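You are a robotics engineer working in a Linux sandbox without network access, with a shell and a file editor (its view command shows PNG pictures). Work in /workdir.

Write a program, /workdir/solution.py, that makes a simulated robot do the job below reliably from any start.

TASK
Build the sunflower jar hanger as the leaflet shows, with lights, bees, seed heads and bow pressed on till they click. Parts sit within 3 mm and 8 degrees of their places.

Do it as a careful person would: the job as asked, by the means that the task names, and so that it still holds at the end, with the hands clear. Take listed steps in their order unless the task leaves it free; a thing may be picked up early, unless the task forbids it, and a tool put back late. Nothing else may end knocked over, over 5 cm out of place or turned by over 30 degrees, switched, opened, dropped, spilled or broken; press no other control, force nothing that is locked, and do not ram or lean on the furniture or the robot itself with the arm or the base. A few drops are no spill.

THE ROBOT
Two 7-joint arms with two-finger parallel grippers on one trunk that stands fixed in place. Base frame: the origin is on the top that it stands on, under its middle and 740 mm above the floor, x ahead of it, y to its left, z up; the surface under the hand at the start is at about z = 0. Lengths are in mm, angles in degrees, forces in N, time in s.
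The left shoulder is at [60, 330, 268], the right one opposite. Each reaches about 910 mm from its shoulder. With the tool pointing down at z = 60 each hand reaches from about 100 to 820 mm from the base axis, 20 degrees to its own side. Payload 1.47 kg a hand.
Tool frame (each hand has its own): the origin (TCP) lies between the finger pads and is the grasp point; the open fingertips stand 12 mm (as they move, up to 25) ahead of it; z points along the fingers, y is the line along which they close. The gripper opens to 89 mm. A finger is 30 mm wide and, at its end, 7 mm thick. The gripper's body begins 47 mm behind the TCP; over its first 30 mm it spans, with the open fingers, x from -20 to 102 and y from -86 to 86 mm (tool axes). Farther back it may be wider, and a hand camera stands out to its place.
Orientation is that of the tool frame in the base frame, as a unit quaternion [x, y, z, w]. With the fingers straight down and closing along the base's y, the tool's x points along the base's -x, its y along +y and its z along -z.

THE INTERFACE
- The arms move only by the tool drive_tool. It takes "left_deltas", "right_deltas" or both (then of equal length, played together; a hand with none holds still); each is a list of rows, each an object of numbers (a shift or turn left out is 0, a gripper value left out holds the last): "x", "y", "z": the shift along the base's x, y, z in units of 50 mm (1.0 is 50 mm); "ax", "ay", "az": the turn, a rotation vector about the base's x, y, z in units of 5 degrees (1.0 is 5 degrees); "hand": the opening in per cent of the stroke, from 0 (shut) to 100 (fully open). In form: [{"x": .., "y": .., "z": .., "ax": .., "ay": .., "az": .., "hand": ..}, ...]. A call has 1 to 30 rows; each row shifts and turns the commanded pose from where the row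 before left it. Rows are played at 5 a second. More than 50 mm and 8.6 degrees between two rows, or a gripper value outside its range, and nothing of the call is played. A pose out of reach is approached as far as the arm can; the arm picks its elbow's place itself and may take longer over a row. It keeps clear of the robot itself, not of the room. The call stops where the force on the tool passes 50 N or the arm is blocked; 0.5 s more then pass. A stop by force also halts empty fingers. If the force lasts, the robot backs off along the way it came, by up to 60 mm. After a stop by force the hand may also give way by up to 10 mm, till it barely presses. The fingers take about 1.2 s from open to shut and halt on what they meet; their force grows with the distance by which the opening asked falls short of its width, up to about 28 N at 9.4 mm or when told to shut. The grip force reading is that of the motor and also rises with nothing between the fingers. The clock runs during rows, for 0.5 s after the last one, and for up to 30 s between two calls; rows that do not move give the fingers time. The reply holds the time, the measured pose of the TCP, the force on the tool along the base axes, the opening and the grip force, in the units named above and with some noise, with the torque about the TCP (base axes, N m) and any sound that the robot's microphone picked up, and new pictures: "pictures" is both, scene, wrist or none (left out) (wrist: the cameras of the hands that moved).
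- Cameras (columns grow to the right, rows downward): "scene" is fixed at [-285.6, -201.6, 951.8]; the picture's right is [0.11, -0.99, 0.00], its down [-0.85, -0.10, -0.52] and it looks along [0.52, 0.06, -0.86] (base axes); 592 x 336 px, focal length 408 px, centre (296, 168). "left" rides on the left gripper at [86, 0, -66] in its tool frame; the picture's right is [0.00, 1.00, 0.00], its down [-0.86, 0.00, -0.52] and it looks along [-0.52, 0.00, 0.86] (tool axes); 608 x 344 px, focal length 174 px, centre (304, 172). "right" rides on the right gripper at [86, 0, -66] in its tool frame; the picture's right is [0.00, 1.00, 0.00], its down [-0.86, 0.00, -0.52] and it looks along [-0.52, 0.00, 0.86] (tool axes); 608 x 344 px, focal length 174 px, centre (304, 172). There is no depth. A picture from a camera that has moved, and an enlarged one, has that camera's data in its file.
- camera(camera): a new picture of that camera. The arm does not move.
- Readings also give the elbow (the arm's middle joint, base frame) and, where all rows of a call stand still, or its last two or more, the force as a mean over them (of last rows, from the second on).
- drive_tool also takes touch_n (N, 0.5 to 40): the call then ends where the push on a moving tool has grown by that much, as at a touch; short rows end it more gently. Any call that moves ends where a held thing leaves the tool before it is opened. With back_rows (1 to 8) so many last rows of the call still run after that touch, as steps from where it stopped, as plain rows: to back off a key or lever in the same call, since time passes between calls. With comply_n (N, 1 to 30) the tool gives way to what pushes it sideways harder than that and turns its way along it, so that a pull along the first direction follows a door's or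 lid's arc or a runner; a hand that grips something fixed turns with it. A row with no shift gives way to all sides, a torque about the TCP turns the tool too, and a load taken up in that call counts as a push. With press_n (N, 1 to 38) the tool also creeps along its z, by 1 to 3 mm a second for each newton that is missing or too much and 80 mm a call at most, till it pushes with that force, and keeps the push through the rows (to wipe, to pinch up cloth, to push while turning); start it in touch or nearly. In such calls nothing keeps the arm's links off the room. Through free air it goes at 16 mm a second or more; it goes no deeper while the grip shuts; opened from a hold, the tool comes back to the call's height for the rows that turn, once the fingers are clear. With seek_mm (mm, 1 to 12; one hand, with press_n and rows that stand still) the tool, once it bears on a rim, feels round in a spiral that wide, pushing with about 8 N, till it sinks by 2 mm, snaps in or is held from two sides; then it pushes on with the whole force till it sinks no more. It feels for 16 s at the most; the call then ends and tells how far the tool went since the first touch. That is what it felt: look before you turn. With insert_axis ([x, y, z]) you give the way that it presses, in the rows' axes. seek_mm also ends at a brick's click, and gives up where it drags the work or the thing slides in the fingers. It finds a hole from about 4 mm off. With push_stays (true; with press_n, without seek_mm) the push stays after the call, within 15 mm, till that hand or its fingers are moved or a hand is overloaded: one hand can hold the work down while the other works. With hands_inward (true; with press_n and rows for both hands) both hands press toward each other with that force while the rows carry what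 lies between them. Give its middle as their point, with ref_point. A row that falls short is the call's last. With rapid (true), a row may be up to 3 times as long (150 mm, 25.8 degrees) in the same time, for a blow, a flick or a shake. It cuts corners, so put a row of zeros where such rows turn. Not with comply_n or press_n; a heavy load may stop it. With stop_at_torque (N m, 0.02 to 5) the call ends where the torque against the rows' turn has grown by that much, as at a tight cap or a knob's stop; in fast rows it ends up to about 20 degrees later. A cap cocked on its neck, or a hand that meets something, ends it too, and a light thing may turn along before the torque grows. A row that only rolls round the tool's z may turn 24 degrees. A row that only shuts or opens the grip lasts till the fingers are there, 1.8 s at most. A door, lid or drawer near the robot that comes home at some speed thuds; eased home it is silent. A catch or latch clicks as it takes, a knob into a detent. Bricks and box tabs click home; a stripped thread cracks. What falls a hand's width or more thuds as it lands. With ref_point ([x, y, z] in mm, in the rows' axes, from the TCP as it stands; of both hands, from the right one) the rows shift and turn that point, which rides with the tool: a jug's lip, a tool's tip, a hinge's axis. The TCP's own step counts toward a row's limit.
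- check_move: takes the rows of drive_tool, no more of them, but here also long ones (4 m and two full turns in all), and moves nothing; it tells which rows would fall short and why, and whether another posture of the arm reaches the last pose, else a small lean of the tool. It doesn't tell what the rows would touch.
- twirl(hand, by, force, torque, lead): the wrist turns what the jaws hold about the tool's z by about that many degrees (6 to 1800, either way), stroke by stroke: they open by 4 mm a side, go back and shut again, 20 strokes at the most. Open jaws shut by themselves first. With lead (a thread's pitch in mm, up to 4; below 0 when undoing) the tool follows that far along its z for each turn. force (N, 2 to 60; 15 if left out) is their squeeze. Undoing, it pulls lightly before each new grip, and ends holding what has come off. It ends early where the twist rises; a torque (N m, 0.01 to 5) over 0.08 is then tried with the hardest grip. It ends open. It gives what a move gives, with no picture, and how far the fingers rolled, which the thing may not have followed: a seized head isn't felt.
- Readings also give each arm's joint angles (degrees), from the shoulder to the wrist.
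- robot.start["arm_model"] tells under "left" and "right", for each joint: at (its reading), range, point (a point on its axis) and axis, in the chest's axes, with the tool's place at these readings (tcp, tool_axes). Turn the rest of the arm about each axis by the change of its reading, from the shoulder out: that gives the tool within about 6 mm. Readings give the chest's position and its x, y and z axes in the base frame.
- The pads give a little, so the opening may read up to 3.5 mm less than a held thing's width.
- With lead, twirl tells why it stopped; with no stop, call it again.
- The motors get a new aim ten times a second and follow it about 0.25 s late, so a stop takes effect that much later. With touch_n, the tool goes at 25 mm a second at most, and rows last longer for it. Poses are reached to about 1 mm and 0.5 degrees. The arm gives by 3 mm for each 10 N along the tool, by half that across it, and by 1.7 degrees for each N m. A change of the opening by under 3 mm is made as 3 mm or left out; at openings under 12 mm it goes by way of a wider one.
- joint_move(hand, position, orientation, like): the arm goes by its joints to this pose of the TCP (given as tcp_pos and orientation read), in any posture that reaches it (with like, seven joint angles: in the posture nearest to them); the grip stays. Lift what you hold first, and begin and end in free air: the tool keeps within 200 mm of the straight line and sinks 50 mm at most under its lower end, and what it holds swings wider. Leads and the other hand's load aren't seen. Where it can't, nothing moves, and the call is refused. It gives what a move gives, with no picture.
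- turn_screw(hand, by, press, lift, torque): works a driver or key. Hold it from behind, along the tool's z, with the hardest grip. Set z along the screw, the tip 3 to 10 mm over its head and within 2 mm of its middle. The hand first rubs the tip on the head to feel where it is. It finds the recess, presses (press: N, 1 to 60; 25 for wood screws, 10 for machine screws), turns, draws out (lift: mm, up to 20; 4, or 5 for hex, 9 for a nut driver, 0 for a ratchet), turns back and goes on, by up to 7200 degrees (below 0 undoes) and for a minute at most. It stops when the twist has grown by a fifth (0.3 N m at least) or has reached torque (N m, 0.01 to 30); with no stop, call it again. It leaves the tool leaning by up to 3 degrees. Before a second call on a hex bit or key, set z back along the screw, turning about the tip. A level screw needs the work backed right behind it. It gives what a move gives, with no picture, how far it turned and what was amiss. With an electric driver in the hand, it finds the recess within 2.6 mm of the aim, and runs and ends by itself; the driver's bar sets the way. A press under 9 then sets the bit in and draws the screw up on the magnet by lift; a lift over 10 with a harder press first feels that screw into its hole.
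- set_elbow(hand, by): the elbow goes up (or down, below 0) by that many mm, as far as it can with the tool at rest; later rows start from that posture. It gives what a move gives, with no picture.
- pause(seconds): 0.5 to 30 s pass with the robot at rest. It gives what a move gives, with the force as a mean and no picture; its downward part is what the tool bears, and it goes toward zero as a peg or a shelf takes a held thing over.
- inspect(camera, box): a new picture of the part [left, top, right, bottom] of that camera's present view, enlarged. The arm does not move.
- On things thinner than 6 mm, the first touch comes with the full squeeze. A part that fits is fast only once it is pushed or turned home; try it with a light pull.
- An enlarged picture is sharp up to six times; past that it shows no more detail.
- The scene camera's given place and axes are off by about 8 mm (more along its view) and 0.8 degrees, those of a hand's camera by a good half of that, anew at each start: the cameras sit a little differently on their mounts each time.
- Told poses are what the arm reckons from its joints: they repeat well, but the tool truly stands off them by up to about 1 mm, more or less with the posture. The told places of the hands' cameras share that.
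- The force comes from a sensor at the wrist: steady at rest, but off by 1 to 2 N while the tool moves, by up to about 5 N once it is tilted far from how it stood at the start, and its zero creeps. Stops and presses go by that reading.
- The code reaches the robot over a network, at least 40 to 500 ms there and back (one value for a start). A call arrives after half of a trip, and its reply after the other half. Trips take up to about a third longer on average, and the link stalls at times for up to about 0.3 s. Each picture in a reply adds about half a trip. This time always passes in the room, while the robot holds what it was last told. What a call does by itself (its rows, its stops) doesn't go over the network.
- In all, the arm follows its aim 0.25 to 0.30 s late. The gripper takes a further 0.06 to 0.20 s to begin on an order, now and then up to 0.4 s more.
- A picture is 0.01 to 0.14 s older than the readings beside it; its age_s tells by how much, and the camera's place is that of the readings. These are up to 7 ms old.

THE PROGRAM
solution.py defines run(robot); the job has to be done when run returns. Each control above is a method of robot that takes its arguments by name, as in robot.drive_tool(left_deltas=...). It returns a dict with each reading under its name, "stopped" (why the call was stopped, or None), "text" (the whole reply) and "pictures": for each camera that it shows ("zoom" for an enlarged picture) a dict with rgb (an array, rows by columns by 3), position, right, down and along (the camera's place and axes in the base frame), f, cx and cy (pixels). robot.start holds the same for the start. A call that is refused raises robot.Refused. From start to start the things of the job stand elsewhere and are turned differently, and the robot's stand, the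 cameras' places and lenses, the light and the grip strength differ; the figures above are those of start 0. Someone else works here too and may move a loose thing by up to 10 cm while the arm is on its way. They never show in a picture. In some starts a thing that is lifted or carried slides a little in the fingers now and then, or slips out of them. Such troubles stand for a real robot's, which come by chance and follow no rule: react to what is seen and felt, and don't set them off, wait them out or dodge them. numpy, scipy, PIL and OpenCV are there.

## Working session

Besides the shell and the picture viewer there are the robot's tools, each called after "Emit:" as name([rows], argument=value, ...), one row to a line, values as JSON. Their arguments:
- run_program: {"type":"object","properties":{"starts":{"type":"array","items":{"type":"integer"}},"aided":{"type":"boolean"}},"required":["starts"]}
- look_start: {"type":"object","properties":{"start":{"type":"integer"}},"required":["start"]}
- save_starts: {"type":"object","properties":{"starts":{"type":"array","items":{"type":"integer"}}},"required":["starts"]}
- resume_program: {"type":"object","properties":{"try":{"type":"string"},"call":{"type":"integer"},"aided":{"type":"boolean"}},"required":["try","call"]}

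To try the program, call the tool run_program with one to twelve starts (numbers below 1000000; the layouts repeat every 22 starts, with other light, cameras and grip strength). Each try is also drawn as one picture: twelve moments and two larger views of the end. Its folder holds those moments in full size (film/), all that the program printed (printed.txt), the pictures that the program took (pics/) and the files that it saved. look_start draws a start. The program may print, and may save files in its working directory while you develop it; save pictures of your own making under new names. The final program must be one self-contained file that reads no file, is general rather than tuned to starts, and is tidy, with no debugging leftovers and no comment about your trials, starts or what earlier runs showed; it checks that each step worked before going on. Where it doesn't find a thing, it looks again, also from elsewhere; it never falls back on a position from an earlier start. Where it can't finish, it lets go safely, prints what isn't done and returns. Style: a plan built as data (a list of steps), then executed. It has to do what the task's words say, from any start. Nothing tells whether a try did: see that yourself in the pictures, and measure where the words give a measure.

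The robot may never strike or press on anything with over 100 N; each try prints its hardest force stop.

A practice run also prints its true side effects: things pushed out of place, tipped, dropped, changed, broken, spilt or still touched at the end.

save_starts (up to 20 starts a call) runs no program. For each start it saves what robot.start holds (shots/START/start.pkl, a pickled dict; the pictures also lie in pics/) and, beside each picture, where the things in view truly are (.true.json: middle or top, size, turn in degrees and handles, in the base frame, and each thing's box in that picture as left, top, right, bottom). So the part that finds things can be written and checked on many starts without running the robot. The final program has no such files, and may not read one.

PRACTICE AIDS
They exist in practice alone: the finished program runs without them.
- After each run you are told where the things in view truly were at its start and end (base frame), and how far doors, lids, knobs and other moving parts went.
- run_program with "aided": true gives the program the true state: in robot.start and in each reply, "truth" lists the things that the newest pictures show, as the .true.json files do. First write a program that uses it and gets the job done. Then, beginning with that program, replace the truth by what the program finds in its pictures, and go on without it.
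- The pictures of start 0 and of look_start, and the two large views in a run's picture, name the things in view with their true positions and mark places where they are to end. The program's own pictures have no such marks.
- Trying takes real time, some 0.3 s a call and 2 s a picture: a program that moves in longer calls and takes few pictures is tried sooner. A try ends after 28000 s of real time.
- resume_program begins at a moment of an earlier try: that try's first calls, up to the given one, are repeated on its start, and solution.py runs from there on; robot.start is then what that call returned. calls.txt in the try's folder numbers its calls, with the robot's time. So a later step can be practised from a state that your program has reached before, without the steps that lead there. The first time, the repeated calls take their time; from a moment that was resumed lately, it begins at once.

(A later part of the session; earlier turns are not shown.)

```bash
cd /workdir && cat dev/src/30_space.py dev/src/40_picture.py dev/src/45_fit.py
```

```text
# ---------------------------------------------------------------- free space and paths

LEAFLET_SIZE, LEAFLET_LEAN = (428.0, 306.0), 30.0
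# The work place as seen from the middle of the leaflet's foot (x into the leaflet, y to its left).
TABLE = ((-590.0, 205.0), (-650.0, 650.0))
WALLS = np.array([[-1.0, 0.0, 205.0], [0.0, 1.0, 765.0]])
HOVER = 60.0
RANDOM = np.random.default_rng(0)


def gap_between(a, radii_a, b, radii_b):
    """Least gap between two sets of balls, for each row of a."""
    squared = (a ** 2).sum(-1)[..., None] + (b ** 2).sum(-1)[..., None, :] - 2 * a @ np.swapaxes(b, -1, -2)
    return (np.sqrt(np.maximum(squared, 0)) - radii_a[:, None] - radii_b).min((-1, -2))


class Space:
    """The room left for one arm, with a given opening and load, among the given things."""

    def __init__(self, hand, leaflet, other_balls, things, opening, load=None, refused=(), ease=0.0):
        self.hand, self.to_room, self.refused = hand, inverse(leaflet), refused
        self.ease = ease  # share of the margins that may be used up
        self.pads, self.rest = hand_balls(opening)
        self.load = np.zeros((0, 4)) if load is None else load
        self.other = other_balls + [0, 0, 0, 18]
        self.robot = np.vstack([FIXED_BALLS, self.other])
        self.tree = cKDTree(things if len(things) else [[0, 0, -1e4]])

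    def from_room(self, centres, radii):
        x, y, z = np.moveaxis(apply(self.to_room, centres), -1, 0)
        sin, cos = np.sin(np.radians(LEAFLET_LEAN)), np.cos(np.radians(LEAFLET_LEAN))
        front, along = z * sin - x * cos, x * sin + z * cos
        beyond = np.maximum(along - LEAFLET_SIZE[1], 0)
        profile = np.where(beyond > 0, np.hypot(front, beyond), front)
        profile = np.where(front < 0, np.maximum(z - LEAFLET_SIZE[1] * cos, 0), profile)
        gap = np.hypot(profile, np.maximum(np.abs(y) - LEAFLET_SIZE[0] / 2, 0))
        for a, b, c in WALLS:
            gap = np.minimum(gap, a * x + b * y + c)
        return (gap - radii).min(-1)

    def from_things(self, centres, radii):
        gap = np.full(centres.shape[:-1], 100.0)
        low = centres[..., 2] - radii < 80
        gap[low] = self.tree.query(centres[low], distance_upper_bound=90)[0]
        return np.minimum((gap - radii).min(-1), 25)

    def hand_gap(self, tools):
        """Spare room round the hand at these tool poses; below 0 it is too tight."""
        small = np.vstack([self.pads, self.load])
        pads, rest = apply(tools, small[:, :3]), apply(tools, self.rest[:, :3])
        radii = self.rest[:, 3]
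        return np.min([
            np.where((pads[..., 2] - small[:, 3])[:, :len(self.pads)].min(-1) > 0.5, 100, -1),
            self.from_room(pads, small[:, 3]) - 6 + 2 * self.ease,
            self.from_things(pads, small[:, 3]) - 1.5 + self.ease,
            gap_between(pads, small[:, 3], self.robot[:, :3], self.robot[:, 3]) - 4 + 6 * self.ease,
            self.from_room(rest, radii) - 8 + 4 * self.ease,
            self.from_things(rest, radii) - 4 + 2.5 * self.ease,
            (rest[..., 2] - radii).min(-1) - 6 + 3 * self.ease,
            gap_between(rest, radii, self.robot[:, :3], self.robot[:, 3]) - 6 + 11 * self.ease], 0)

    def arm_gap(self, q):
        """Spare room round the arm's links in these postures."""
        frames, places, tools = chain(self.hand, q)
        links, radii = link_balls(frames, places), ARM_BALLS[:, 4]
        hand = np.vstack([self.rest, self.load, self.pads[::5]])
        front = np.concatenate([links[:, WRIST_BALLS], apply(tools, hand[:, :3])], 1)
        front_radii = np.concatenate([radii[WRIST_BALLS], hand[:, 3]])
        return np.min([
            self.from_room(links, radii) - 20, (links[..., 2] - radii).min(-1) - 25,
            self.from_things(links[:, WRIST_BALLS], radii[WRIST_BALLS]) - 4 - 7 * self.ease,
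            gap_between(links[:, SHOULDER_BALLS], radii[SHOULDER_BALLS], self.other[:, :3], self.other[:, 3]),
            gap_between(links[:, 5:], radii[5:], self.robot[:, :3], self.robot[:, 3]) - 10,
            gap_between(front, front_radii, links[:, SHOULDER_BALLS], radii[SHOULDER_BALLS]) - 6,
            gap_between(apply(tools, self.rest[-5:, :3]), self.rest[-5:, 3], links[:, 6:14], radii[6:14]) - 4], 0) + 10 * self.ease

    def gap(self, q):
        """Spare room in these postures, for an arm on its way over the table."""
        tools = chain(self.hand, q)[2]
        return np.min([self.arm_gap(q), self.hand_gap(tools), self.height(tools) - 25], 0)

    def height(self, tools):
        """How high the hand and its load stand over the table."""
        balls = np.vstack([self.pads, self.rest, self.load])
        return (apply(tools, balls[:, :3])[..., 2] - balls[:, 3]).min(-1)

    def reach(self, tools, near=None, rise=HOVER, slant=0.0):
        """For each tool pose: the cost of getting there from above, and the posture to begin in."""
        _, first, copies = np.unique(np.round(tools, 1).reshape(-1, 16) + 0.0, return_index=True, return_inverse=True, axis=0)
        tools, copies = np.reshape(tools, (-1, 4, 4))[first], copies.reshape(np.shape(tools)[:-2])
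        costs, best = np.full(len(tools), np.inf), np.zeros((len(tools), 7))
        room = np.full(len(tools), np.inf)
        for height in np.linspace(0, rise, 6 if rise else 1):
            open_ = room > 0
            room[open_] = np.minimum(room[open_], self.hand_gap(raised(tools[open_], height, slant)))
        open_ = np.flatnonzero(room > 0)
        q, index = postures(self.hand, tools[open_], 7 - 3 * self.ease)
        if not len(q):
            return costs[copies], best[copies]
        index = open_[index]
        cost = awkwardness(q) + np.maximum(5 - room[index], 0) / 4
        if near is not None:
            cost += np.abs(q - near).max(1) / 250 + np.abs(q - near).mean(1) / 100
        for refused in self.refused:
            distance, angle = apart(chain(self.hand, refused)[2], tools[index])
            cost += 3 * np.exp(-(np.abs(q - refused).max(1) / 30) ** 2) + 3 * np.exp(-(distance / 90) ** 2 - (angle / 12) ** 2)
        order = np.lexsort((cost, index))
        q, index, cost = q[order], index[order], cost[order]
        rank = np.arange(len(q)) - np.searchsorted(index, index)
        for low, high in ((0, 2), (2, 10), (10, 50)):
            k = np.flatnonzero((rank >= low) & (rank < high) & np.isinf(costs[index]))
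            gap = self.arm_gap(q[k]) if len(k) else np.zeros(0)
            k, gap = k[gap > 0], gap[gap > 0]
            if not len(k):
                continue
            goal = raised(tools[index[k]], rise, slant)
            above = follow(self.hand, q[k], goal, 2)
            gap = np.minimum(gap, self.arm_gap(above))
            good = (gap > 0) & (slack(above) > 5 - 2 * self.ease) & (apart(chain(self.hand, above)[2], goal)[0] < 1)
            for i, total, start in zip(index[k][good], (cost[k] + np.maximum(15 - gap, 0) / 15)[good], above[good]):
                if total < costs[i]:
                    costs[i], best[i] = total, start
        return costs[copies], best[copies]

    def route(self, start, goal):
        """Postures that lead from start to goal by straight moves of the joints, or None."""
        ends = np.array([start, goal])
        need = np.minimum(self.gap(ends), 10) - 1.5
        if need[1] < -16:
            return None

        def toward(a, b):
            """Where a straight move from a to b has to end; b itself if the way is free."""
            q = np.linspace(a, b, int(np.abs(b - a).max() / 2.5) + 3)
            close = np.abs(q[:, None] - ends).max(-1) < 12
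            free = self.gap(q) > np.where(close, need, max(need.min(), 4)).min(-1)
            return b if free.all() else q[max(np.argmin(free) - 2, 0)]

        if toward(start, goal) is goal:
            return [start, goal]
        tools = chain(self.hand, ends)[2]
        lifted = [follow(self.hand, ends, raised(tools, by)) for by in (40, 100, 200)]
        folded = [ends * [1, 0, 0, 0, 0, 0, 1] + [0, q2, 0, q4, 0, 180 - q2 - q4, 0]
                  for q2, q4 in ((-30, 120), (-10, 80), (0, 45))]
        mixed = [np.where(np.arange(7) == 6, pair[::-1], pair) for pair in lifted[1:] + folded]
        usual = np.vstack(lifted + folded + mixed)
        usual = usual[slack(usual) > 3]
        way = shortest_way(np.vstack([ends, usual[self.gap(usual) > 2]]), toward)
        for spread in (35, 50, 25):
            if way is None:
                aims = start + RANDOM.random((900, 1)) * (goal - start) + RANDOM.normal(0, spread, (900, 7))
                aims = np.vstack([usual, np.clip(aims, LIMITS[:, 0] + 4, LIMITS[:, 1] - 4)])
                way = shortest_way(np.vstack([ends, *explore(start, goal, aims, toward)]), toward)
        return way


def joint_distance(a, b):
    return np.abs(a - b) @ [1, 1.5, 1, 1, 0.5, 0.5, 0.3]


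def explore(start, goal, aims, toward):
    """Grow ways from both ends toward the aims till two of them meet; returns the postures along these."""
    def grow(ways, aim):
        way = ways[np.argmin(joint_distance(np.array([way[-1] for way in ways]), aim))]
        ways.append(way + [toward(way[-1], aim)])
        return ways[-1][-1]

    trees = [[[start]], [[goal]]]
    for aim in aims:
        trees.reverse()
        reached = grow(trees[0], aim)
        if grow(trees[1], reached) is reached:
            return trees[0][-1][1:] + trees[1][-1][1:-1]
    return []


def shortest_way(nodes, toward):
    """The shortest free way from the first of these postures to the second, by way of the others; or None."""
    length, nodes = joint_distance(nodes[:, None], nodes) + 25, list(nodes)
    queue, done = [(0.0, 0.0, [0])], set()
    while queue:
        _, so_far, way = heapq.heappop(queue)
        here = way[-1]
        if here in done or (len(way) > 1 and toward(nodes[way[-2]], nodes[here]) is not nodes[here]):
            continue
        if here == 1:
            return [nodes[k] for k in way]
        done.add(here)
        for k in set(range(len(nodes))) - done:
            heapq.heappush(queue, (so_far + length[here, k] + length[k, 1] * (k != 1), so_far + length[here, k], way + [k]))
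    return None


def short_legs(hand, a, b):
    """Cut a straight move of the joints into legs on which the tool runs nearly straight."""
    p = chain(hand, np.linspace(a, b, 15))[2][:, :3, 3]
    bulge = norm(p - np.linspace(p[0], p[-1], 15)).max()
    if bulge < 110 and p[:, 2].min() > min(p[0, 2], p[-1, 2]) - 25 and np.abs(b - a).max() < 170:
        return [b]
    return short_legs(hand, a, (a + b) / 2) + short_legs(hand, (a + b) / 2, b)
# ---------------------------------------------------------------- pictures

@dataclass
class Picture:
    """A picture with its camera's pose (x right, y down, z along the view)."""
    rgb: np.ndarray
    camera: np.ndarray
    f: float
    centre: np.ndarray
    hand: str = None
    tool: np.ndarray = None
    opening: float = STROKE
    white: np.ndarray = None
    hidden: np.ndarray = None
    gloom: float = 1.0  # share of the usual light that may be left in the shadows

    def __post_init__(self):
        if self.hidden is None:
            self.hidden = np.zeros(self.rgb.shape[:2], np.uint8)

    @cached_property
    def colours(self):
        """The colours as shares of the table's."""
        return blur(self.rgb, 0.7) / np.float32(self.white)

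    def crop(self, points, margin, finest):
        """The part round the points, with no more than finest pixels per mm; None if it shows none of them."""
        pixels = self.project(points)
        ahead = pixels[:, 0] > -1e4
        if not ahead.any():
            return None
        scale = np.median(self.scale(points[ahead]))
        low = np.maximum(pixels[ahead].min(0) - margin * scale - 8, 0).astype(int)
        high = np.minimum(pixels[ahead].max(0) + margin * scale + 8, self.hidden.shape[::-1]).astype(int)
        k = min(finest / scale, 1.0)
        if (high - low).min() * k < 12:
            return None
        rgb, hidden = (cv2.resize(a[low[1]:high[1], low[0]:high[0]], None, fx=k, fy=k, interpolation=how)
                       for a, how in ((self.rgb, cv2.INTER_AREA), (self.hidden, cv2.INTER_NEAREST)))
        return replace(self, rgb=rgb, hidden=hidden, f=self.f * k, centre=(self.centre - low + 0.5) * k - 0.5)

    def from_above(self, low, high, z=6.0, step=1.0):
        """The same view as a map of the level z between two corners, with step mm to the pixel."""
        eye, size = self.camera[:3, 3], np.int32((np.asarray(high) - low) / step)
        top = replace(self, camera=pose(eye, about(0, 180.0)), f=(eye[2] - z) / step,
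                      centre=np.array([eye[0] - low[0], high[1] - eye[1]]) / step)
        source = self.crop(top.at_height(box((0, 0, 0), (*size, 0))[:, :2], z), 1e4, 2 / step) or self
        warp = source.matrix() @ inverse(top.matrix())
        top.rgb, top.hidden = (cv2.warpPerspective(a, warp, size, flags=how | cv2.WARP_INVERSE_MAP, borderValue=1)
                               for a, how in ((source.rgb, cv2.INTER_LINEAR), (source.hidden, cv2.INTER_NEAREST)))
        return top

    def matrix(self):
        """Turns a direction in the base's axes into a pixel."""
        return np.array([[self.f, 0, self.centre[0]], [0, self.f, self.centre[1]], [0, 0, 1]]) @ self.camera[:3, :3].T

    def project(self, points):
        p = apply(inverse(self.camera), points)
        pixels = self.f * p[..., :2] / np.maximum(p[..., 2:], 1e-3) + self.centre
        return np.where(p[..., 2:] > 5, pixels, -1e4)

    def rays(self, pixels):
        d = (np.asarray(pixels, float) - self.centre) / self.f
        return np.concatenate([d, np.ones(d.shape[:-1] + (1,))], -1) @ self.camera[:3, :3].T

    def at_height(self, pixels, z):
        d, eye = self.rays(pixels), self.camera[:3, 3]
        return eye + d * (z - eye[2]) / np.minimum(d[..., 2:], -1e-3)

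    def scale(self, points):
        """Pixels per mm at these points."""
        return self.f / np.maximum(apply(inverse(self.camera), points)[..., 2], 10.0)

    def shows(self, pixels, border=2):
        """Whether the pixels lie in the picture and aren't hidden by the robot."""
        h, w = self.hidden.shape
        u, v = pixels[..., 0], pixels[..., 1]
        inside = (u > border) & (u < w - 1 - border) & (v > border) & (v < h - 1 - border)
        return inside & (self.hidden[np.clip(v, 0, h - 1).astype(int), np.clip(u, 0, w - 1).astype(int)] == 0)

    def hide(self, points):
        """Mark the outline of a convex body as hiding what lies behind it."""
        p = apply(inverse(self.camera), points)
        if p[:, 2].max() > 20:
            pixels = self.f * p[:, :2] / np.maximum(p[:, 2:], 8.0) + self.centre
            cv2.fillConvexPoly(self.hidden, cv2.convexHull(np.clip(pixels, -2e4, 2e4).astype(np.int32)), 1)

    def hide_fingers(self, margin):
        tip, y = fingertip(self.opening), self.opening / 2
        for s in (-1, 1):
            for x, y0, y1, z0, z1 in ((15, y, y + 7, tip - 40, tip), (9, y, y + 12, tip - 45, tip - 14),
                                      (16, y + 2, y + 20, tip - 56, tip - 38), (17, y + 8, y + 42, -80, tip - 50)):
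                self.hide(apply(self.tool, box((-x, min(s * y0, s * y1), z0), (x, max(s * y0, s * y1), z1), margin)))
        self.hide(apply(self.tool, box((-20, -45, -75), (20, 45, -47), margin)))

    def hide_balls(self, balls):
        for ball in balls:
            self.hide(ball[:3] + ball[3] * SPHERE)


def box(low, high, margin=0.0):
    return np.array([[x, y, z] for x in (low[0] - margin, high[0] + margin)
                     for y in (low[1] - margin, high[1] + margin) for z in (low[2] - margin, high[2] + margin)], float)


SPHERE = unit(np.array([[x, y, z] for x in (-1, 0, 1) for y in (-1, 0, 1) for z in (-1, 0, 1) if x or y or z], float))


def sample(image, pixels):
    """The image's values at these pixels, whatever the shape of their array."""
    grid = np.float32(pixels).reshape(-1, 2)
    padded = np.resize(grid, (len(grid) // 1024 + 1, 1024, 2))
    values = cv2.remap(image, padded, None, cv2.INTER_LINEAR, borderMode=cv2.BORDER_REPLICATE)
    return values.reshape((-1,) + image.shape[2:])[:len(grid)].reshape(pixels.shape[:-1] + image.shape[2:])


def blur(image, sigma):
    return cv2.GaussianBlur(np.float32(image), (0, 0), max(sigma, 0.1))


def smooth(image, sigma):
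    """A wide blur, done at a quarter of the size."""
    small = cv2.resize(np.float32(image), None, fx=0.25, fy=0.25, interpolation=cv2.INTER_AREA)
    return cv2.resize(blur(small, sigma / 4), image.shape[1::-1])


def greyish(colours, within):
    """Whether colours, as shares of the table's, may be the table."""
    shade = colours.mean(-1)
    return (norm(colours - shade[..., None]) < within * shade) & (shade > 0.5)


# The leaflet's title and drawings: middle and half size on the sheet, and how dark they are.
LEAFLET_INK = [(-154, 220, 42, 22, .7), (-51, 220, 42, 22, .35), (52, 217, 42, 22, .4), (155, 220, 42, 22, .35),
               (-154, 128, 42, 22, .35), (-51, 130, 42, 24, .35), (52, 130, 42, 24, .3), (148, 122, 42, 23, .3),
               (-138, 24, 33, 17, .35), (-25, 49, 56, 30, .9), (131, 45, 53, 35, .9), (-12, 289, 188, 9, .5)]


def on_leaflet(u, v):
    lean = np.radians(LEAFLET_LEAN)
    return np.stack([v * np.sin(lean), -u, v * np.cos(lean)], -1)


def find_leaflet(pictures, near=None):
    """The pose of the leaflet's foot, found by the pattern of its drawings, or None."""
    middle = apply(flat(550, -100) if near is None else near, on_leaflet(0.0, 150.0))

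    def matcher(step):
        u, v = np.meshgrid(np.arange(-208.0, 209, 2), np.arange(4.0, 303, 2))
        ink = sum(dark * ((np.abs(u - a) < w) & (np.abs(v - b) < h)) for a, b, w, h, dark in LEAFLET_INK)
        pick = np.s_[step // 4::step // 2, step // 4::step // 2]
        ink, points = blur(ink, step / 4)[pick].ravel(), on_leaflet(u[pick], v[pick]).reshape(-1, 3)
        shades = []
        for p in pictures:
            red, sigma = np.log(p.rgb[..., 0] + 30.0), step / 2.5 * p.f / norm(middle - p.camera[:3, 3])
            shades.append(np.clip(blur(red, 6 * sigma + 8) - blur(red, sigma), -0.3, 0.4))

        def score(places):
            T = np.array([flat(x, y, 0, yaw) for x, y, yaw in places])
            total = 0
            for p, shade in zip(pictures, shades):
                pixels = p.project(apply(T, points))
                seen = p.shows(pixels)
                count = np.maximum(seen.sum(1, keepdims=True), 1)
                a, b = [(x - (x * seen).sum(1, keepdims=True) / count) * seen for x in (sample(shade, pixels), ink)]
                match = (a * b).sum(1) / (np.maximum(norm(a), 0.04 * np.sqrt(count[:, 0])) * norm(b) + 1e-6)
                total = total + np.maximum(match, 0) ** 2 * seen.mean(1)
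            return total
        return score

    if near is None:
        places = np.array([[*turned(np.array([ahead, aside]), yaw), yaw]
                           for yaw in range(-75, 76, 8) for ahead in range(200, 760, 20) for aside in range(-620, 621, 22)])
        scores = np.concatenate(list(map(matcher(24), np.array_split(places, 20))))
        guesses = places[np.argsort(-scores)[:12]]
    else:
        guesses = np.array([[*near[:2, 3], yaw_of(near)]])
    fine = matcher(8)
    fits = [minimize(lambda x: -fine([x])[0], guess, method="Nelder-Mead",
                     options=dict(initial_simplex=guess + np.diag([12, 12, 4, 0])[:, :3], xatol=0.3, fatol=1e-3))
            for guess in guesses]
    best = min(fits, key=lambda found: found.fun)
    return flat(best.x[0], best.x[1], 0, best.x[2]) if best.fun < -0.3 else near
# ---------------------------------------------------------------- matching shapes to pictures

def misfit(colours, paint, gloom=1.0):
    """How far colours lie from what a paint (given by its number) may look like, in standard deviations."""
    nominal, (low, high, scatter) = PALETTE[paint, :3], np.moveaxis(PALETTE[paint, 3:], -1, 0)
    shade = np.clip((colours * nominal).sum(-1) / (nominal ** 2).sum(-1), gloom * low, high)
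    return norm(colours - shade[..., None] * nominal) / scatter


def draw(picture, shape, T):
    """The number of the piece that each pixel shows (-1 for none), and the corners of each piece's outline."""
    pixels = np.float32(picture.project(apply(T, shape.points)))
    labels, outlines = np.full(picture.hidden.shape, -1, np.int16), {}
    eye = apply(inverse(T), picture.camera[:3, 3])
    for k in np.lexsort((-norm(shape.middles - eye), shape.layers[:-1] * (1 if eye[2] > 0 else -1))).tolist():
        index = np.arange(shape.first[k], shape.first[k + 1])
        index = index[pixels[index, 0] > -1e4]
        if len(index) > 2:
            outlines[k] = index[cv2.convexHull(pixels[index], returnPoints=False)[:, 0]]
            cv2.fillConvexPoly(labels, np.int32(np.round(pixels[outlines[k]] * 16)), k, shift=4)
    return labels, outlines


def edges(picture, shape, T, spacing=4.0):
    """Points on the shape's visible edges: place on the shape, pixel, outward normal, paint inside and outside."""
    labels, outlines = draw(picture, shape, T)
    corners, rows = picture.project(apply(T, shape.points)), [np.zeros((0, 6))]
    for k, index in outlines.items():
        index = np.r_[index, index[0]]
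        sides = np.diff(corners[index], axis=0)
        run = np.r_[0, np.cumsum(np.minimum(norm(sides), 1500))]
        at = np.interp(np.arange(spacing / 2, run[-1], spacing), run, np.arange(len(run)))
        side, share = at.astype(int), at[:, None] % 1
        rows.append(np.c_[shape.points[index[side]] * (1 - share) + shape.points[index[side + 1]] * share,
                          unit(sides[side, ::-1] * [1, -1]), np.full(len(at), k)])
    rows = np.vstack(rows)
    pixels = picture.project(apply(T, rows[:, :3]))
    seen = picture.shows(pixels - 3 * rows[:, 3:5]) & picture.shows(pixels + 3 * rows[:, 3:5])
    points, normals, piece, pixels = rows[seen, :3], rows[seen, 3:5], rows[seen, 5].astype(int), pixels[seen]
    inner, outer = (labels[tuple(np.int32(np.round(pixels + s * normals)).T[::-1])] for s in (-1.3, 2.0))
    keep = (inner == piece) & ((shape.paints[outer] != shape.paints[piece]) | (shape.layers[outer] != shape.layers[piece]))
    return points[keep], pixels[keep], normals[keep], shape.paints[piece[keep]], shape.paints[outer[keep]]


def edge_profiles(picture, pixels, normals, inside, outside, reach):
    """Along each normal: the places (pixels from the start) of steps in colour, and how well each suits the paints."""
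    steps = np.arange(-reach - 3, reach + 4)
    line = pixels[:, None] + steps[:, None] * normals[:, None]
    colours = sample(picture.colours, line)
    step = norm(colours[:, 2:] - colours[:, :-2])
    before, here, after = step[:, 1:-3], step[:, 2:-2], step[:, 3:-1]
    places = steps[3:-3] + np.clip(0.5 * (before - after) / np.minimum(before - 2 * here + after, -1e-6), -0.5, 0.5)
    inner, outer = colours[:, 1:-5], colours[:, 5:-1]

    def suits(colours, paint):
        return 1 / (1 + (misfit(colours, paint[:, None], picture.gloom) / 3.5) ** 2)

    beyond = np.where(outside[:, None] < 0, 1.2 - 0.6 * suits(outer, inside), 0.3 + 0.7 * suits(outer, outside))
    faint = 0.05 * (0.4 + norm(colours[:, 3:-3]))
    worth = here ** 2 / (here ** 2 + faint ** 2) * suits(inner, inside) * np.minimum(beyond, 1)
    return places, worth * (here >= before) * (here > after) * picture.shows(line[:, 3:-3])


def fit(pictures, shape, place, doubt, reaches=(4.0, 1.5, 0.7)):
    """Fit a shape's edges to pictures.

    place(x, picture) is the shape's pose for the unknowns x, which lie near 0 within about doubt.
    Returns x, and the share of the edges that were found.
    """
    doubt = np.asarray(doubt, float)
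    x, found = np.zeros(len(doubt)), 0.0
    for reach in reaches:
        slopes, places, worths, blurs, bold = [], [], [], [], []
        for whole in pictures:
            T = place(x, whole)
            p = whole.crop(apply(T, shape.points), 2 * reach + 3, 7 / reach)
            points, pixels, normals, inside, outside = edges(p, shape, T) if p else [()] * 5
            if len(points) < 8:
                continue
            scale = p.scale(apply(T, points))[:, None]
            at, worth = edge_profiles(p, pixels, normals, inside, outside, 8)
            moved = np.array([p.project(apply(place(x + 0.01 * e, whole), points)) for e in np.eye(len(x))])
            slopes.append(((moved - pixels) * normals).sum(-1).T / 0.01 / scale)
            places.append(at / scale)
            worths.append(worth)
            blurs.append(1 / scale)
            bold.append(np.where(inside == outside, 0.2, 1.0))
        if not slopes:
            return x, 0.0
        J, places, worths, pixel = (np.vstack(a) for a in (slopes, places, worths, blurs))
        dx, rows = np.zeros(len(x)), np.arange(len(J))
        for width in np.repeat([1.0, 0.5, 0.25], 3) * reach:
            width = np.maximum(width, pixel)
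            weights = worths / (1 + ((places - (J @ dx)[:, None]) / width) ** 2) ** 2
            best = weights.argmax(1)
            w = weights[rows, best] / (pixel[:, 0] + 0.2) ** 2
            dx = np.linalg.solve(J.T * w @ J + np.diag(doubt ** -2), J.T * w @ places[rows, best] - x / doubt ** 2)
        x = x + dx
        found = np.average((worths * (np.abs(places - (J @ dx)[:, None]) < 0.25 + pixel)).max(1), weights=np.hstack(bold))
    return x, found
```

```bash
cd /workdir && cat dev/src/50_finding.py dev/src/60_body.py dev/src/70_mover.py
```

```text
# ---------------------------------------------------------------- finding things in pictures

LEVEL, ASLANT = [4, 4, 0.01, 0.01, 0.01, 12], [4, 4, 4, 15, 15, 12]  # how far a guess may be off, in mm and degrees
GOOD, FAIR = 0.72, 0.62  # least quality of a fit that counts: for a new find, and for a thing that was expected there


def refine(pictures, thing, doubt, reaches, sunk=0.0):
    """Fit a thing to pictures, moving it along and about the base's axes; returns it and the quality of the fit."""
    shape = thing.kind.shape.above(sunk) if sunk > 0 else thing.kind.shape
    pivot = pose(thing.middle)
    start = inverse(pivot) @ thing.pose
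    x, found = fit(pictures, shape, lambda x, _: pivot @ twist(x) @ start, doubt, reaches)
    return Thing(thing.kind, pivot @ twist(x) @ start), found / thing.kind.clear


def right_way_up(picture, thing):
    """The thing with its top toward the camera if the face on that side shows a pattern, else turned over."""
    shape, facing = thing.kind.shape, unit(apply(inverse(thing.pose), picture.camera[:3, 3]))[2]
    if not thing.kind.patterned or abs(facing) < 0.5:
        return thing
    rim = shape.points[norm(shape.points[:, :2]) > 0.98 * shape.radius, 2]
    over = pose((0, 0, rim.min() + rim.max()), about(0, 180.0))
    underside = thing.pose if facing < 0 else thing.pose @ over
    grid = np.moveaxis(np.mgrid[-25:25:0.4, -25:25:0.4], 0, -1)
    pixels = picture.project(apply(underside, level(grid.reshape(-1, 2), 0))).reshape(grid.shape)
    sides, light = shape.outline.equations, sample(picture.colours, pixels).sum(-1)
    face = ((grid @ sides[:, :2].T + sides[:, 2]).max(-1) < -4) & (norm(grid) < 0.7 * shape.radius)
    bores = cv2.distanceTransform(np.uint8(light > 0.35 * np.median(light[face])), cv2.DIST_L2, 3) < 9
    face = np.float32(face & ~bores & picture.shows(pixels))
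    fine, coarse = (blur(light * face, sigma) / (blur(face, sigma) + 1e-6) + 1e-3 for sigma in (1, 6))
    plain = ((fine / coarse - 1) ** 2 * face).sum() < 0.027 ** 2 * face.sum()
    return Thing(thing.kind, underside if plain else underside @ over)


class Map:
    """A picture as seen from straight above, and what is still unexplained in it."""

    def __init__(self, picture, low, high, step, of_interest=None, fallen=()):
        self.fallen = fallen  # the kinds that may lie any way up
        self.picture, self.step, self.top = picture, step, picture.from_above(low, high, step=step)
        self.seen = np.float32(self.top.hidden == 0)
        if of_interest:
            pixels = np.moveaxis(np.indices(self.seen.shape)[::-1], 0, -1)
            self.seen *= of_interest(self.top.at_height(pixels, 6.0))
        table = (self.seen * greyish(self.top.colours, 0.1))[..., None]
        self.colours = self.top.colours / np.maximum(
            (smooth(self.top.colours * table, 30 / step) + 0.02) / (smooth(table, 30 / step)[..., None] + 0.02), 0.1)
        self.costs, self.known = {}, []
        self.open = self.cost(list(PAINTS).index("table")).copy()

    def cost(self, paint):
        """For each pixel, 0 if it looks like that paint, up to 1 if it doesn't."""
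        if paint not in self.costs:
            self.costs[paint] = self.seen * np.minimum(misfit(self.colours, paint) / 3.5, 1) ** 2
        return self.costs[paint]

    def paints(self, thing):
        return thing.kind.shape.paints[draw(self.top, thing.kind.shape, thing.pose)[0]]

    def explain(self, thing):
        self.known.append(thing)
        paints = self.paints(thing)
        self.open = np.where(cv2.erode(np.uint8(paints >= 0), np.ones((5, 5))), self.seen, self.open)
        for paint in np.unique(paints[paints >= 0]):
            area = cv2.dilate(np.uint8(paints == paint), np.ones((5, 5))) > 0
            self.open[area] = np.minimum(self.open, self.cost(paint))[area]

    def ignore(self, points):
        cv2.fillConvexPoly(self.open, cv2.convexHull(np.int32(self.top.project(points))), 0)

    def sees(self, points):
        pixels = self.top.project(points)
        return self.top.shows(pixels, 0) & (sample(self.seen, pixels) > 0.5)

    def patches(self, least):
        """Masks of the patches, at least that wide, that are unexplained or look more like a fallen part."""
        size = max(round(least / self.step), 1)
        paints = {paint for kind in self.fallen for paint in kind.shape.paints[:-1]}
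        odd = np.any([self.open > 0.55] + [self.open - self.cost(paint) > 0.2 for paint in paints], 0)
        mask = cv2.morphologyEx(np.uint8(odd), cv2.MORPH_OPEN, np.ones((size, size)))
        count, labels = cv2.connectedComponents(cv2.dilate(mask, np.ones((7, 7))))
        return [(labels == k) & (mask > 0) for k in range(1, count)]

    def matches(self, kind, rest, patch):
        """Places on the patch where that kind would explain most, turn by turn: (area explained, share of it, pose)."""
        rows, columns = np.nonzero(patch)
        pixel = np.array([columns.min() + columns.max(), rows.min() + rows.max()]) // 2
        middle = self.top.at_height(pixel, 6.0)
        points = apply(rest, kind.shape.points)
        half = int((norm(points[:, :2]).max() + points[:, 2].max()) / self.step) + 2
        span = np.array([np.ptp(columns), np.ptp(rows)]) // 2 + int(8 / self.step)
        canvas = replace(self.top, centre=self.top.centre - pixel + half, hidden=np.zeros((2 * half + 1,) * 2, np.uint8))
        shift = np.c_[np.eye(2), span + half - pixel]
        gains = {paint: cv2.warpAffine(np.float32(self.open - self.cost(paint)), shift, 2 * (span + half) + 1)
                 for paint in np.unique(kind.shape.paints[:-1])}
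        step = np.clip(np.degrees(3 * self.step / norm(points[:, :2]).max()), 5, 20)
        found = []
        for yaw in kind.yaws(step) if abs(rest[2, 2]) > 0.9 else np.arange(0, 360, 20):
            T = flat(*middle[:2], 0, yaw) @ rest
            paints = kind.shape.paints[draw(canvas, kind.shape, T)[0]]
            total = sum(cv2.matchTemplate(gain, np.float32(paints == paint), cv2.TM_CCORR) for paint, gain in gains.items())
            _, best, _, at = cv2.minMaxLoc(total)
            found.append((best * self.step ** 2, best / max((paints >= 0).sum(), 1),
                          flat(*(np.array(at) - span) * self.step * [1, -1]) @ T))
        return sorted(found, key=lambda match: -match[0])

    def slid(self, thing, up):
        """The thing moved along the line of sight till it is that much higher."""
        line = self.picture.camera[:3, 3] - thing.middle
        return Thing(thing.kind, pose(line * up / line[2]) @ thing.pose)

    def settle(self, thing):
        """The thing on the table; or on a known thing, if it would lie on that."""
        for other in sorted(self.known, key=lambda other: -other.top):
            if other.kind.deck and other.covers(self.slid(thing, other.top).middle):
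                return self.slid(thing, other.top)
        return thing

    def floor(self, thing):
        """The height of the surface under the thing's foot."""
        foot = thing.foot
        return max([0.0] + [other.top for other in self.known if other.kind.deck and other.top < foot[2] + 6 and other.covers(foot)])

    def credit(self, found):
        """How much speaks for a fit: its quality, but far less if the thing leans or floats with nothing to bear it."""
        (thing, quality), floor = found, self.floor(found[0])
        if thing.lies_level and thing.foot[2] < floor + 2:
            return quality + 0.06
        props = np.vstack([other.cloud for other in self.known])
        return quality - 0.3 * (cKDTree(props[props[:, 2] > floor + 3]).query(thing.cloud)[0].min() > 6)

    def best_fit(self, guesses, doubt):
        """The guess that fits the picture best once it is refined, and the quality of its fit."""
        for keep, reaches in ((4, (4,)), (1, (3, 1.5, 1))):
            fits = sorted((refine([self.picture], guess, doubt, reaches) for guess in guesses), key=lambda found: -found[1])
            guesses = [thing for thing, _ in fits[:keep]]
        thing, quality = fits[0]
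        if thing.kind in self.fallen:
            thing = right_way_up(self.picture, thing)
        possible = self.sees(thing.cloud).mean() > 0.55 and -4 < thing.foot[2] < 55
        return self.slid(thing, max(self.floor(thing) - thing.foot[2], 0)), quality * possible

    def fit_aslant(self, thing, quality):
        """Improve on a fit of that quality, if the thing leans on something."""
        leaning = thing
        for tilt in (18, 22, 12) if thing.kind in self.fallen else (18,):
            pivot, spin = pose(leaning.middle), RANDOM.normal(0, 8, 6) * (thing.kind in self.fallen)
            turns = [pivot @ twist([0, 0, 0, *turn]) @ inverse(pivot) for turn in [(0, 0, 0), *np.c_[oval(tilt, count=6), spin]]]
            leaning, better = self.best_fit([Thing(thing.kind, turn @ leaning.pose) for turn in turns], ASLANT)
        leans = apart(leaning.pose, thing.pose)[1] > 10 or abs(leaning.middle[2] - thing.middle[2]) > 3.5
        if not thing.lies_level or leans and self.credit((leaning, better)) > quality + 0.1:
            thing = leaning
        return thing, max(quality, better - 0.02)

    def recognise(self, patch):
        """The thing that explains most of the patch and whose edges are there, or None."""
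        options = []
        for kind in LOOSE_KINDS:
            gain = self.open[patch] - np.min([self.cost(paint)[patch] for paint in set(kind.shape.paints[:-1])], 0)
            if np.maximum(gain, 0).sum() * self.step ** 2 > 0.1 * kind.shape.area:
                rests = [rest for rest in kind.rests if rest is UPRIGHT or rest is LYING]
                options += [(kind, self.matches(kind, rest, patch))
                            for rest in (kind.rests + kind.leanings if kind in self.fallen else rests)]
        fits, least_gain = [], 0.0
        for kind, matches in sorted(options, key=lambda option: -option[1][0][0]):
            gain, share, _ = matches[0]
            if gain > least_gain and share > 0.08:
                poses = distinct([T for _, _, T in matches], max(kind.guesses, 4 * (kind in self.fallen)))
                guesses = [self.settle(Thing(kind, T)) for T in poses]
                fits.append(self.best_fit(guesses, LEVEL if guesses[0].lies_level else ASLANT))
                least_gain = max(least_gain, 0.7 * gain * (fits[-1][1] > GOOD))
        if all(quality < 0.88 or thing.kind in self.fallen for thing, quality in fits):
            fits = [self.fit_aslant(*found) for found in sorted(fits, key=lambda found: -found[1])[:3] if found[1] > 0.25]
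        thing, quality = max(fits, key=self.credit, default=(None, 0))
        return thing if quality > GOOD else None

    def things(self, others, expected=()):
        """The things that the picture shows besides the others, and points on whatever else stands out."""
        found, rest = [], np.zeros_like(self.open, bool)
        for other in others:
            self.explain(other)
        patches = self.patches(5)
        while patches:
            patch = max(patches, key=np.sum)
            thing = self.recognise(patch)
            if thing and all(norm(thing.middle - other.middle) > 6 for other in found):
                found.append(thing)
                self.explain(thing)
            else:
                rest |= patch
            patches = [patch for patch in self.patches(5) if (patch & ~rest).any()]
        for guess in expected:
            if all(norm(guess.middle - thing.middle) > (20 if thing.kind is guess.kind else 8) for thing in found):
                thing, quality = self.best_fit([guess], LEVEL if guess.lies_level else ASLANT)
                if quality > FAIR:
                    found.append(thing)
                    self.explain(thing)
        unknown = cv2.morphologyEx(np.uint8(rest & (self.open > 0.55)), cv2.MORPH_OPEN, np.ones((7, 7)))
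        return found, self.top.at_height(3 * np.argwhere(unknown[::3, ::3])[:, ::-1], 6.0)


def distinct(poses, count):
    """The first few of these poses that are turned well apart."""
    chosen = []
    for T in poses:
        if len(chosen) < count and all(apart(T, other)[1] > min(35, 300 / count) for other in chosen):
            chosen.append(T)
    return chosen


def rough_boards(picture):
    """The likeliest poses of the board in a picture, and the share of the board that they explain."""
    top = Map(picture, (-300, -900), (950, 900), 4.0)
    blue = top.open - top.cost(list(PAINTS).index("blue")) > 0.4
    count, labels = cv2.connectedComponents(cv2.morphologyEx(np.uint8(blue), cv2.MORPH_OPEN, np.ones((4, 4))))
    if count < 2:
        return [], 0.0
    patch = cv2.dilate(np.uint8(labels == 1 + np.bincount(labels.ravel())[1:].argmax()), np.ones((30, 30)))
    matches = top.matches(BOARD, np.eye(4), patch)
    return distinct([T for _, _, T in matches], 2), matches[0][1]
# ---------------------------------------------------------------- driving the robot

class Body:
    """The robot's controls, in poses and mm."""

    def __init__(self, robot):
        self.robot, self.reading = robot, robot.start
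        self.mount_error = {hand: np.eye(4) for hand in HANDS}
        self.calibrated, self.clicked = set(), False

    def call(self, control, **arguments):
        try:
            reply = getattr(self.robot, control)(**arguments)
        except self.robot.Refused as refusal:
            raise Refusal(f"{control} was refused: {refusal}") from None
        if "left_tcp_pos" in reply:
            self.reading = reply
        self.clicked |= any(sound in str(reply.get("heard")) for sound in ("snap", "click"))
        if "left the tool" in (reply.get("stopped") or ""):
            raise Dropped("the part slipped out of the fingers")
        return reply

    def tool(self, hand):
        return pose(self.reading[hand + "_tcp_pos"], Rotation.from_quat(self.reading[hand + "_orientation"]).as_matrix())

    def joints(self, hand):
        return np.array(self.reading[hand + "_joint angles"], float)

    def opening(self, hand):
        return float(self.reading[hand + "_grip_width"])

    def force(self, hand):
        return np.array(self.reading[hand + "_wrist_force"], float)

    def balls(self, hand, q=None):
        """Balls that fill that arm and its hand, as it stands or in the posture q."""
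        frames, places, tools = chain(hand, self.joints(hand) if q is None else q)
        pads, rest = hand_balls(self.opening(hand))
        small = np.vstack([rest, pads[::5]])
        return np.vstack([np.c_[link_balls(frames, places)[0], ARM_BALLS[:, 4]],
                          np.c_[apply(tools[0], small[:, :3]), small[:, 3]]])

    def shift(self, hand, change, step=25.0, opening=None, rest=0, **options):
        """Move by a shift and a rotation vector in rows of that step; returns why it stopped, or None."""
        change = np.r_[change, np.zeros(6 - len(change))]
        count = int(np.clip(np.ceil(max(norm(change[:3]) / step, norm(change[3:]) / 6)), 1, 30 - rest))
        row = dict(zip(("x", "y", "z", "ax", "ay", "az"), (change / count / np.repeat([50, 5], 3)).tolist()))
        if opening is not None:
            row["hand"] = float(np.clip(100 * opening / STROKE, 0, 100))
        return self.call("drive_tool", **{hand + "_deltas": [row] * count + [{}] * rest}, **options)["stopped"]

    def move(self, hand, goal, **options):
        return self.shift(hand, difference(self.tool(hand), goal), **options)

    def grip(self, hand, opening):
        self.shift(hand, [], opening=opening)
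        return self.opening(hand)

    def swing(self, hand, q, splits=3):
        """Go by the joints to that posture, in shorter legs or at last by rows; returns why it stopped, or None."""
        T = chain(hand, q)[2][0]
        with suppress(Refusal):
            return self.call("joint_move", hand=hand, position=T[:3, 3].tolist(), like=q.tolist(),
                             orientation=Rotation.from_matrix(T[:3, :3]).as_quat().tolist())["stopped"]
        if splits:
            return self.swing(hand, (self.joints(hand) + q) / 2, splits - 1) or self.swing(hand, q, splits - 1)
        return self.move(hand, T, step=15) or ("it fell short" if np.abs(self.joints(hand) - q).max() > 10 else None)

    def picture(self, data, hand, subject=None):
        """Wrap a whole picture, with the camera's calibration applied and the robot marked, unless behind the subject."""
        axes = np.column_stack([data["right"], data["down"], data["along"]])
        camera = pose(data["position"], Rotation.from_matrix(axes).as_matrix())
        p = Picture(data["rgb"], camera, data["f"], np.array([data["cx"], data["cy"]]) - 0.5)
        if hand in HANDS:
            p.hand, p.tool, p.opening = hand, self.tool(hand), self.opening(hand)
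            p.camera = camera @ self.mount_error[hand]
            p.hide_fingers(1.0 if hand in self.calibrated else 7.0)
        balls = np.vstack([self.balls(arm)[:12 if arm == hand else None] * [1, 1, 1, 0.85] for arm in HANDS]
                          + [FIXED_BALLS * [1, 1, 1, 0.8]])
        if subject is not None:
            balls = balls[norm(balls[:, :3] - camera[:3, 3]) < norm(subject - camera[:3, 3]) + 0.5 * balls[:, 3]]
        p.hide_balls(balls)
        colours = p.rgb[::2, ::2][p.hidden[::2, ::2] == 0]
        grey = colours[greyish(colours / np.array([153.0, 146.0, 152.0]), 0.13)]
        p.white = np.median(grey, 0) if len(grey) > 500 else np.array([153.0, 146.0, 152.0])
        return p

    def look(self, hand, subject=None):
        """A new picture, taken once the arm has come to rest."""
        self.call("pause", seconds=0.5)
        return self.picture(self.call("camera", camera=hand)["pictures"][hand], hand, subject)

    def enlarge(self, whole, points=None, margin=0.0, zoom=6.0, tiles=1):
        """The part of the present view round the points, pieced together from enlarged pictures."""
        size = np.array(whole.hidden.shape[::-1])
        low, high = np.zeros(2), size
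        if points is not None:
            pixels, spread = whole.project(points), margin * whole.scale(points)[:, None]
            ahead = pixels[:, 0] > -1e4
            if not ahead.any():
                return whole
            low = np.clip((pixels - spread)[ahead].min(0), 0, size - 8)
            high = np.clip((pixels + spread)[ahead].max(0), low + 8, size)
        zoom = min(zoom, tiles / ((high - low) / size).max())
        if zoom < 1.3:
            return whole
        tile = np.ceil(size / zoom - 1e-6).astype(int)
        count = np.minimum(np.ceil((high - low) / tile - 1e-6), tiles).astype(int)
        span = np.minimum(count * tile, size)
        corner = np.clip(np.round((low + high - span) / 2), 0, size - span).astype(int)
        k = (size / tile).min()
        part = np.s_[corner[1]:corner[1] + span[1], corner[0]:corner[0] + span[0]]
        rgb, hidden = (cv2.resize(a[part], None, fx=k, fy=k) for a in (whole.rgb, whole.hidden))
        result = replace(whole, rgb=rgb.copy(), hidden=hidden, f=whole.f * k, centre=(whole.centre - corner + 0.5) * k - 0.5)
        for index in np.ndindex(*count):
            start = corner + np.minimum(index * tile, span - tile)
            if whole.hidden[start[1]:start[1] + tile[1], start[0]:start[0] + tile[0]].mean() > 0.95:
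                continue
            data = self.call("inspect", camera=whole.hand, box=np.r_[start, start + tile].tolist())["pictures"]["zoom"]
            factor = result.f / data["f"]
            warp = np.c_[factor * np.eye(2), result.centre - factor * (np.array([data["cx"], data["cy"]]) - 0.5)]
            piece = cv2.warpAffine(data["rgb"], warp, rgb.shape[1::-1], flags=cv2.INTER_CUBIC, borderMode=cv2.BORDER_REPLICATE)
            inside = cv2.warpAffine(np.ones_like(data["rgb"][..., 0]), warp, rgb.shape[1::-1], flags=cv2.INTER_NEAREST)
            gain = np.array(cv2.mean(rgb, inside)[:3]) / np.maximum(cv2.mean(piece, inside)[:3], 1)
            cv2.copyTo(cv2.transform(piece, np.diag(gain)), inside, result.rgb)
        return result
class Mover(Body):
    """Takes the hands from place to place without touching anything."""

    def __init__(self, robot):
        super().__init__(robot)
        self.leaflet, self.parked, self.ease = None, set(), 0.0
        self.refused = {hand: [] for hand in HANDS}

    def obstacles(self, without):
        return np.zeros((0, 3))

    def load(self, hand):
        return None

    def space(self, hand):
        """The room for that arm as things are now."""
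        return Space(hand, self.leaflet, self.balls(OTHER[hand]), self.obstacles(()), self.opening(hand),
                     self.load(hand), self.refused[hand])

    def space_for(self, hand, opening, without=()):
        """The room for that arm with that opening, once the other one has made way."""
        shoulder = np.array([[*SHOULDER[OTHER[hand]], 70]])
        return Space(hand, self.leaflet, shoulder, self.obstacles(without), opening, None, self.refused[hand], self.ease)

    def go(self, hand, q):
        """Move the arm to that posture by a free way."""
        way = self.space(hand).route(self.joints(hand), q)
        try:
            if way is None:
                raise Trouble(f"there is no free way for the {hand} arm")
            self.parked.discard(hand)
            for a, b in zip(way, way[1:]):
                for leg in short_legs(hand, a, b):
                    stopped = self.swing(hand, leg)
                    if stopped:
                        raise Trouble(f"the {hand} arm was stopped on its way: {stopped}")
        except Dropped:
            raise
        except Trouble:
            self.refused[hand].append(q)
            raise

    def travel(self, hand, q, opening=None):
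        """Get the other arm out of the way, set the fingers and go to that posture."""
        self.park(OTHER[hand], np.vstack([self.balls(hand, q) - [0, 0, down, 0] for down in (0, HOVER)]))
        if opening is not None and abs(self.opening(hand) - opening) > 2:
            self.grip(hand, opening)
        self.go(hand, q)

    def rise(self, hand):
        """Lift a hand that stands low straight up, clear of the work."""
        height = self.space(hand).height(self.tool(hand))
        if height < HOVER - 5:
            self.shift(hand, [0, 0, HOVER + 5 - height], step=15)

    def park(self, hand, needed=FIXED_BALLS[-1:]):
        """Fold the arm up over its own base, facing away from the other one and clear of the balls that it needs."""
        def hindrance(q):
            balls = self.balls(hand, q)
            return max(50 - gap_between(balls[:, :3], balls[:, 3], needed[:, :3], needed[:, 3]), 0)

        if hand in self.parked and hindrance(None) < 10:
            return
        if min(norm(ball[:3] - SHOULDER[hand]) - ball[3] for ball in self.balls(OTHER[hand])) < 150:
            self.park(OTHER[hand])
        side, roll = (1 if hand == "left" else -1), self.joints(hand)[6] * SENSE[hand][6]
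        options = np.array([[side * out, lean, 0, 75, 0, 105 - lean, np.clip(roll + turn, -150, 150)]
                            for out in range(0, 151, 15) for lean in (-25, -5, 15) for turn in (0, 60, -60, 120, -120)])
        cost = np.abs(side * options[:, 0] - 75) / 15 + np.abs(options[:, 6] - roll) / 60 + options[:, 1] / 20
        options = options * SENSE[hand]
        cost += sum(4 * (np.abs(options - q).max(1) < 10) for q in self.refused[hand]) + np.array(list(map(hindrance, options)))
        self.go(hand, options[np.argmin(cost + np.maximum(15 - self.space(hand).gap(options), 0))])
        self.parked.add(hand)

    def view(self, hand, point, distance, slopes=(0, 15, 30), yaws=AROUND):
        """Aim the hand's camera at the point, as steeply as can be; returns whether that was possible."""
        options = [(yaw, slope) for slope in slopes for yaw in yaws]
        tools = []
        for yaw, slope in options:
            R = downward(yaw, slope - 31.1)
            tools.append(pose(point - R @ (CAMERA_MOUNT[:3, 3] + distance * CAMERA_MOUNT[:3, 2]), R))
        costs, q = self.space_for(hand, STROKE).reach(tools, self.joints(hand), rise=0)
        costs += np.abs(np.array(options)[:, 1]) / 30
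        if np.isinf(costs.min()):
            return False
        self.travel(hand, q[np.argmin(costs)])
        if self.opening(hand) < STROKE - 5:
            self.grip(hand, STROKE)
        return True
```

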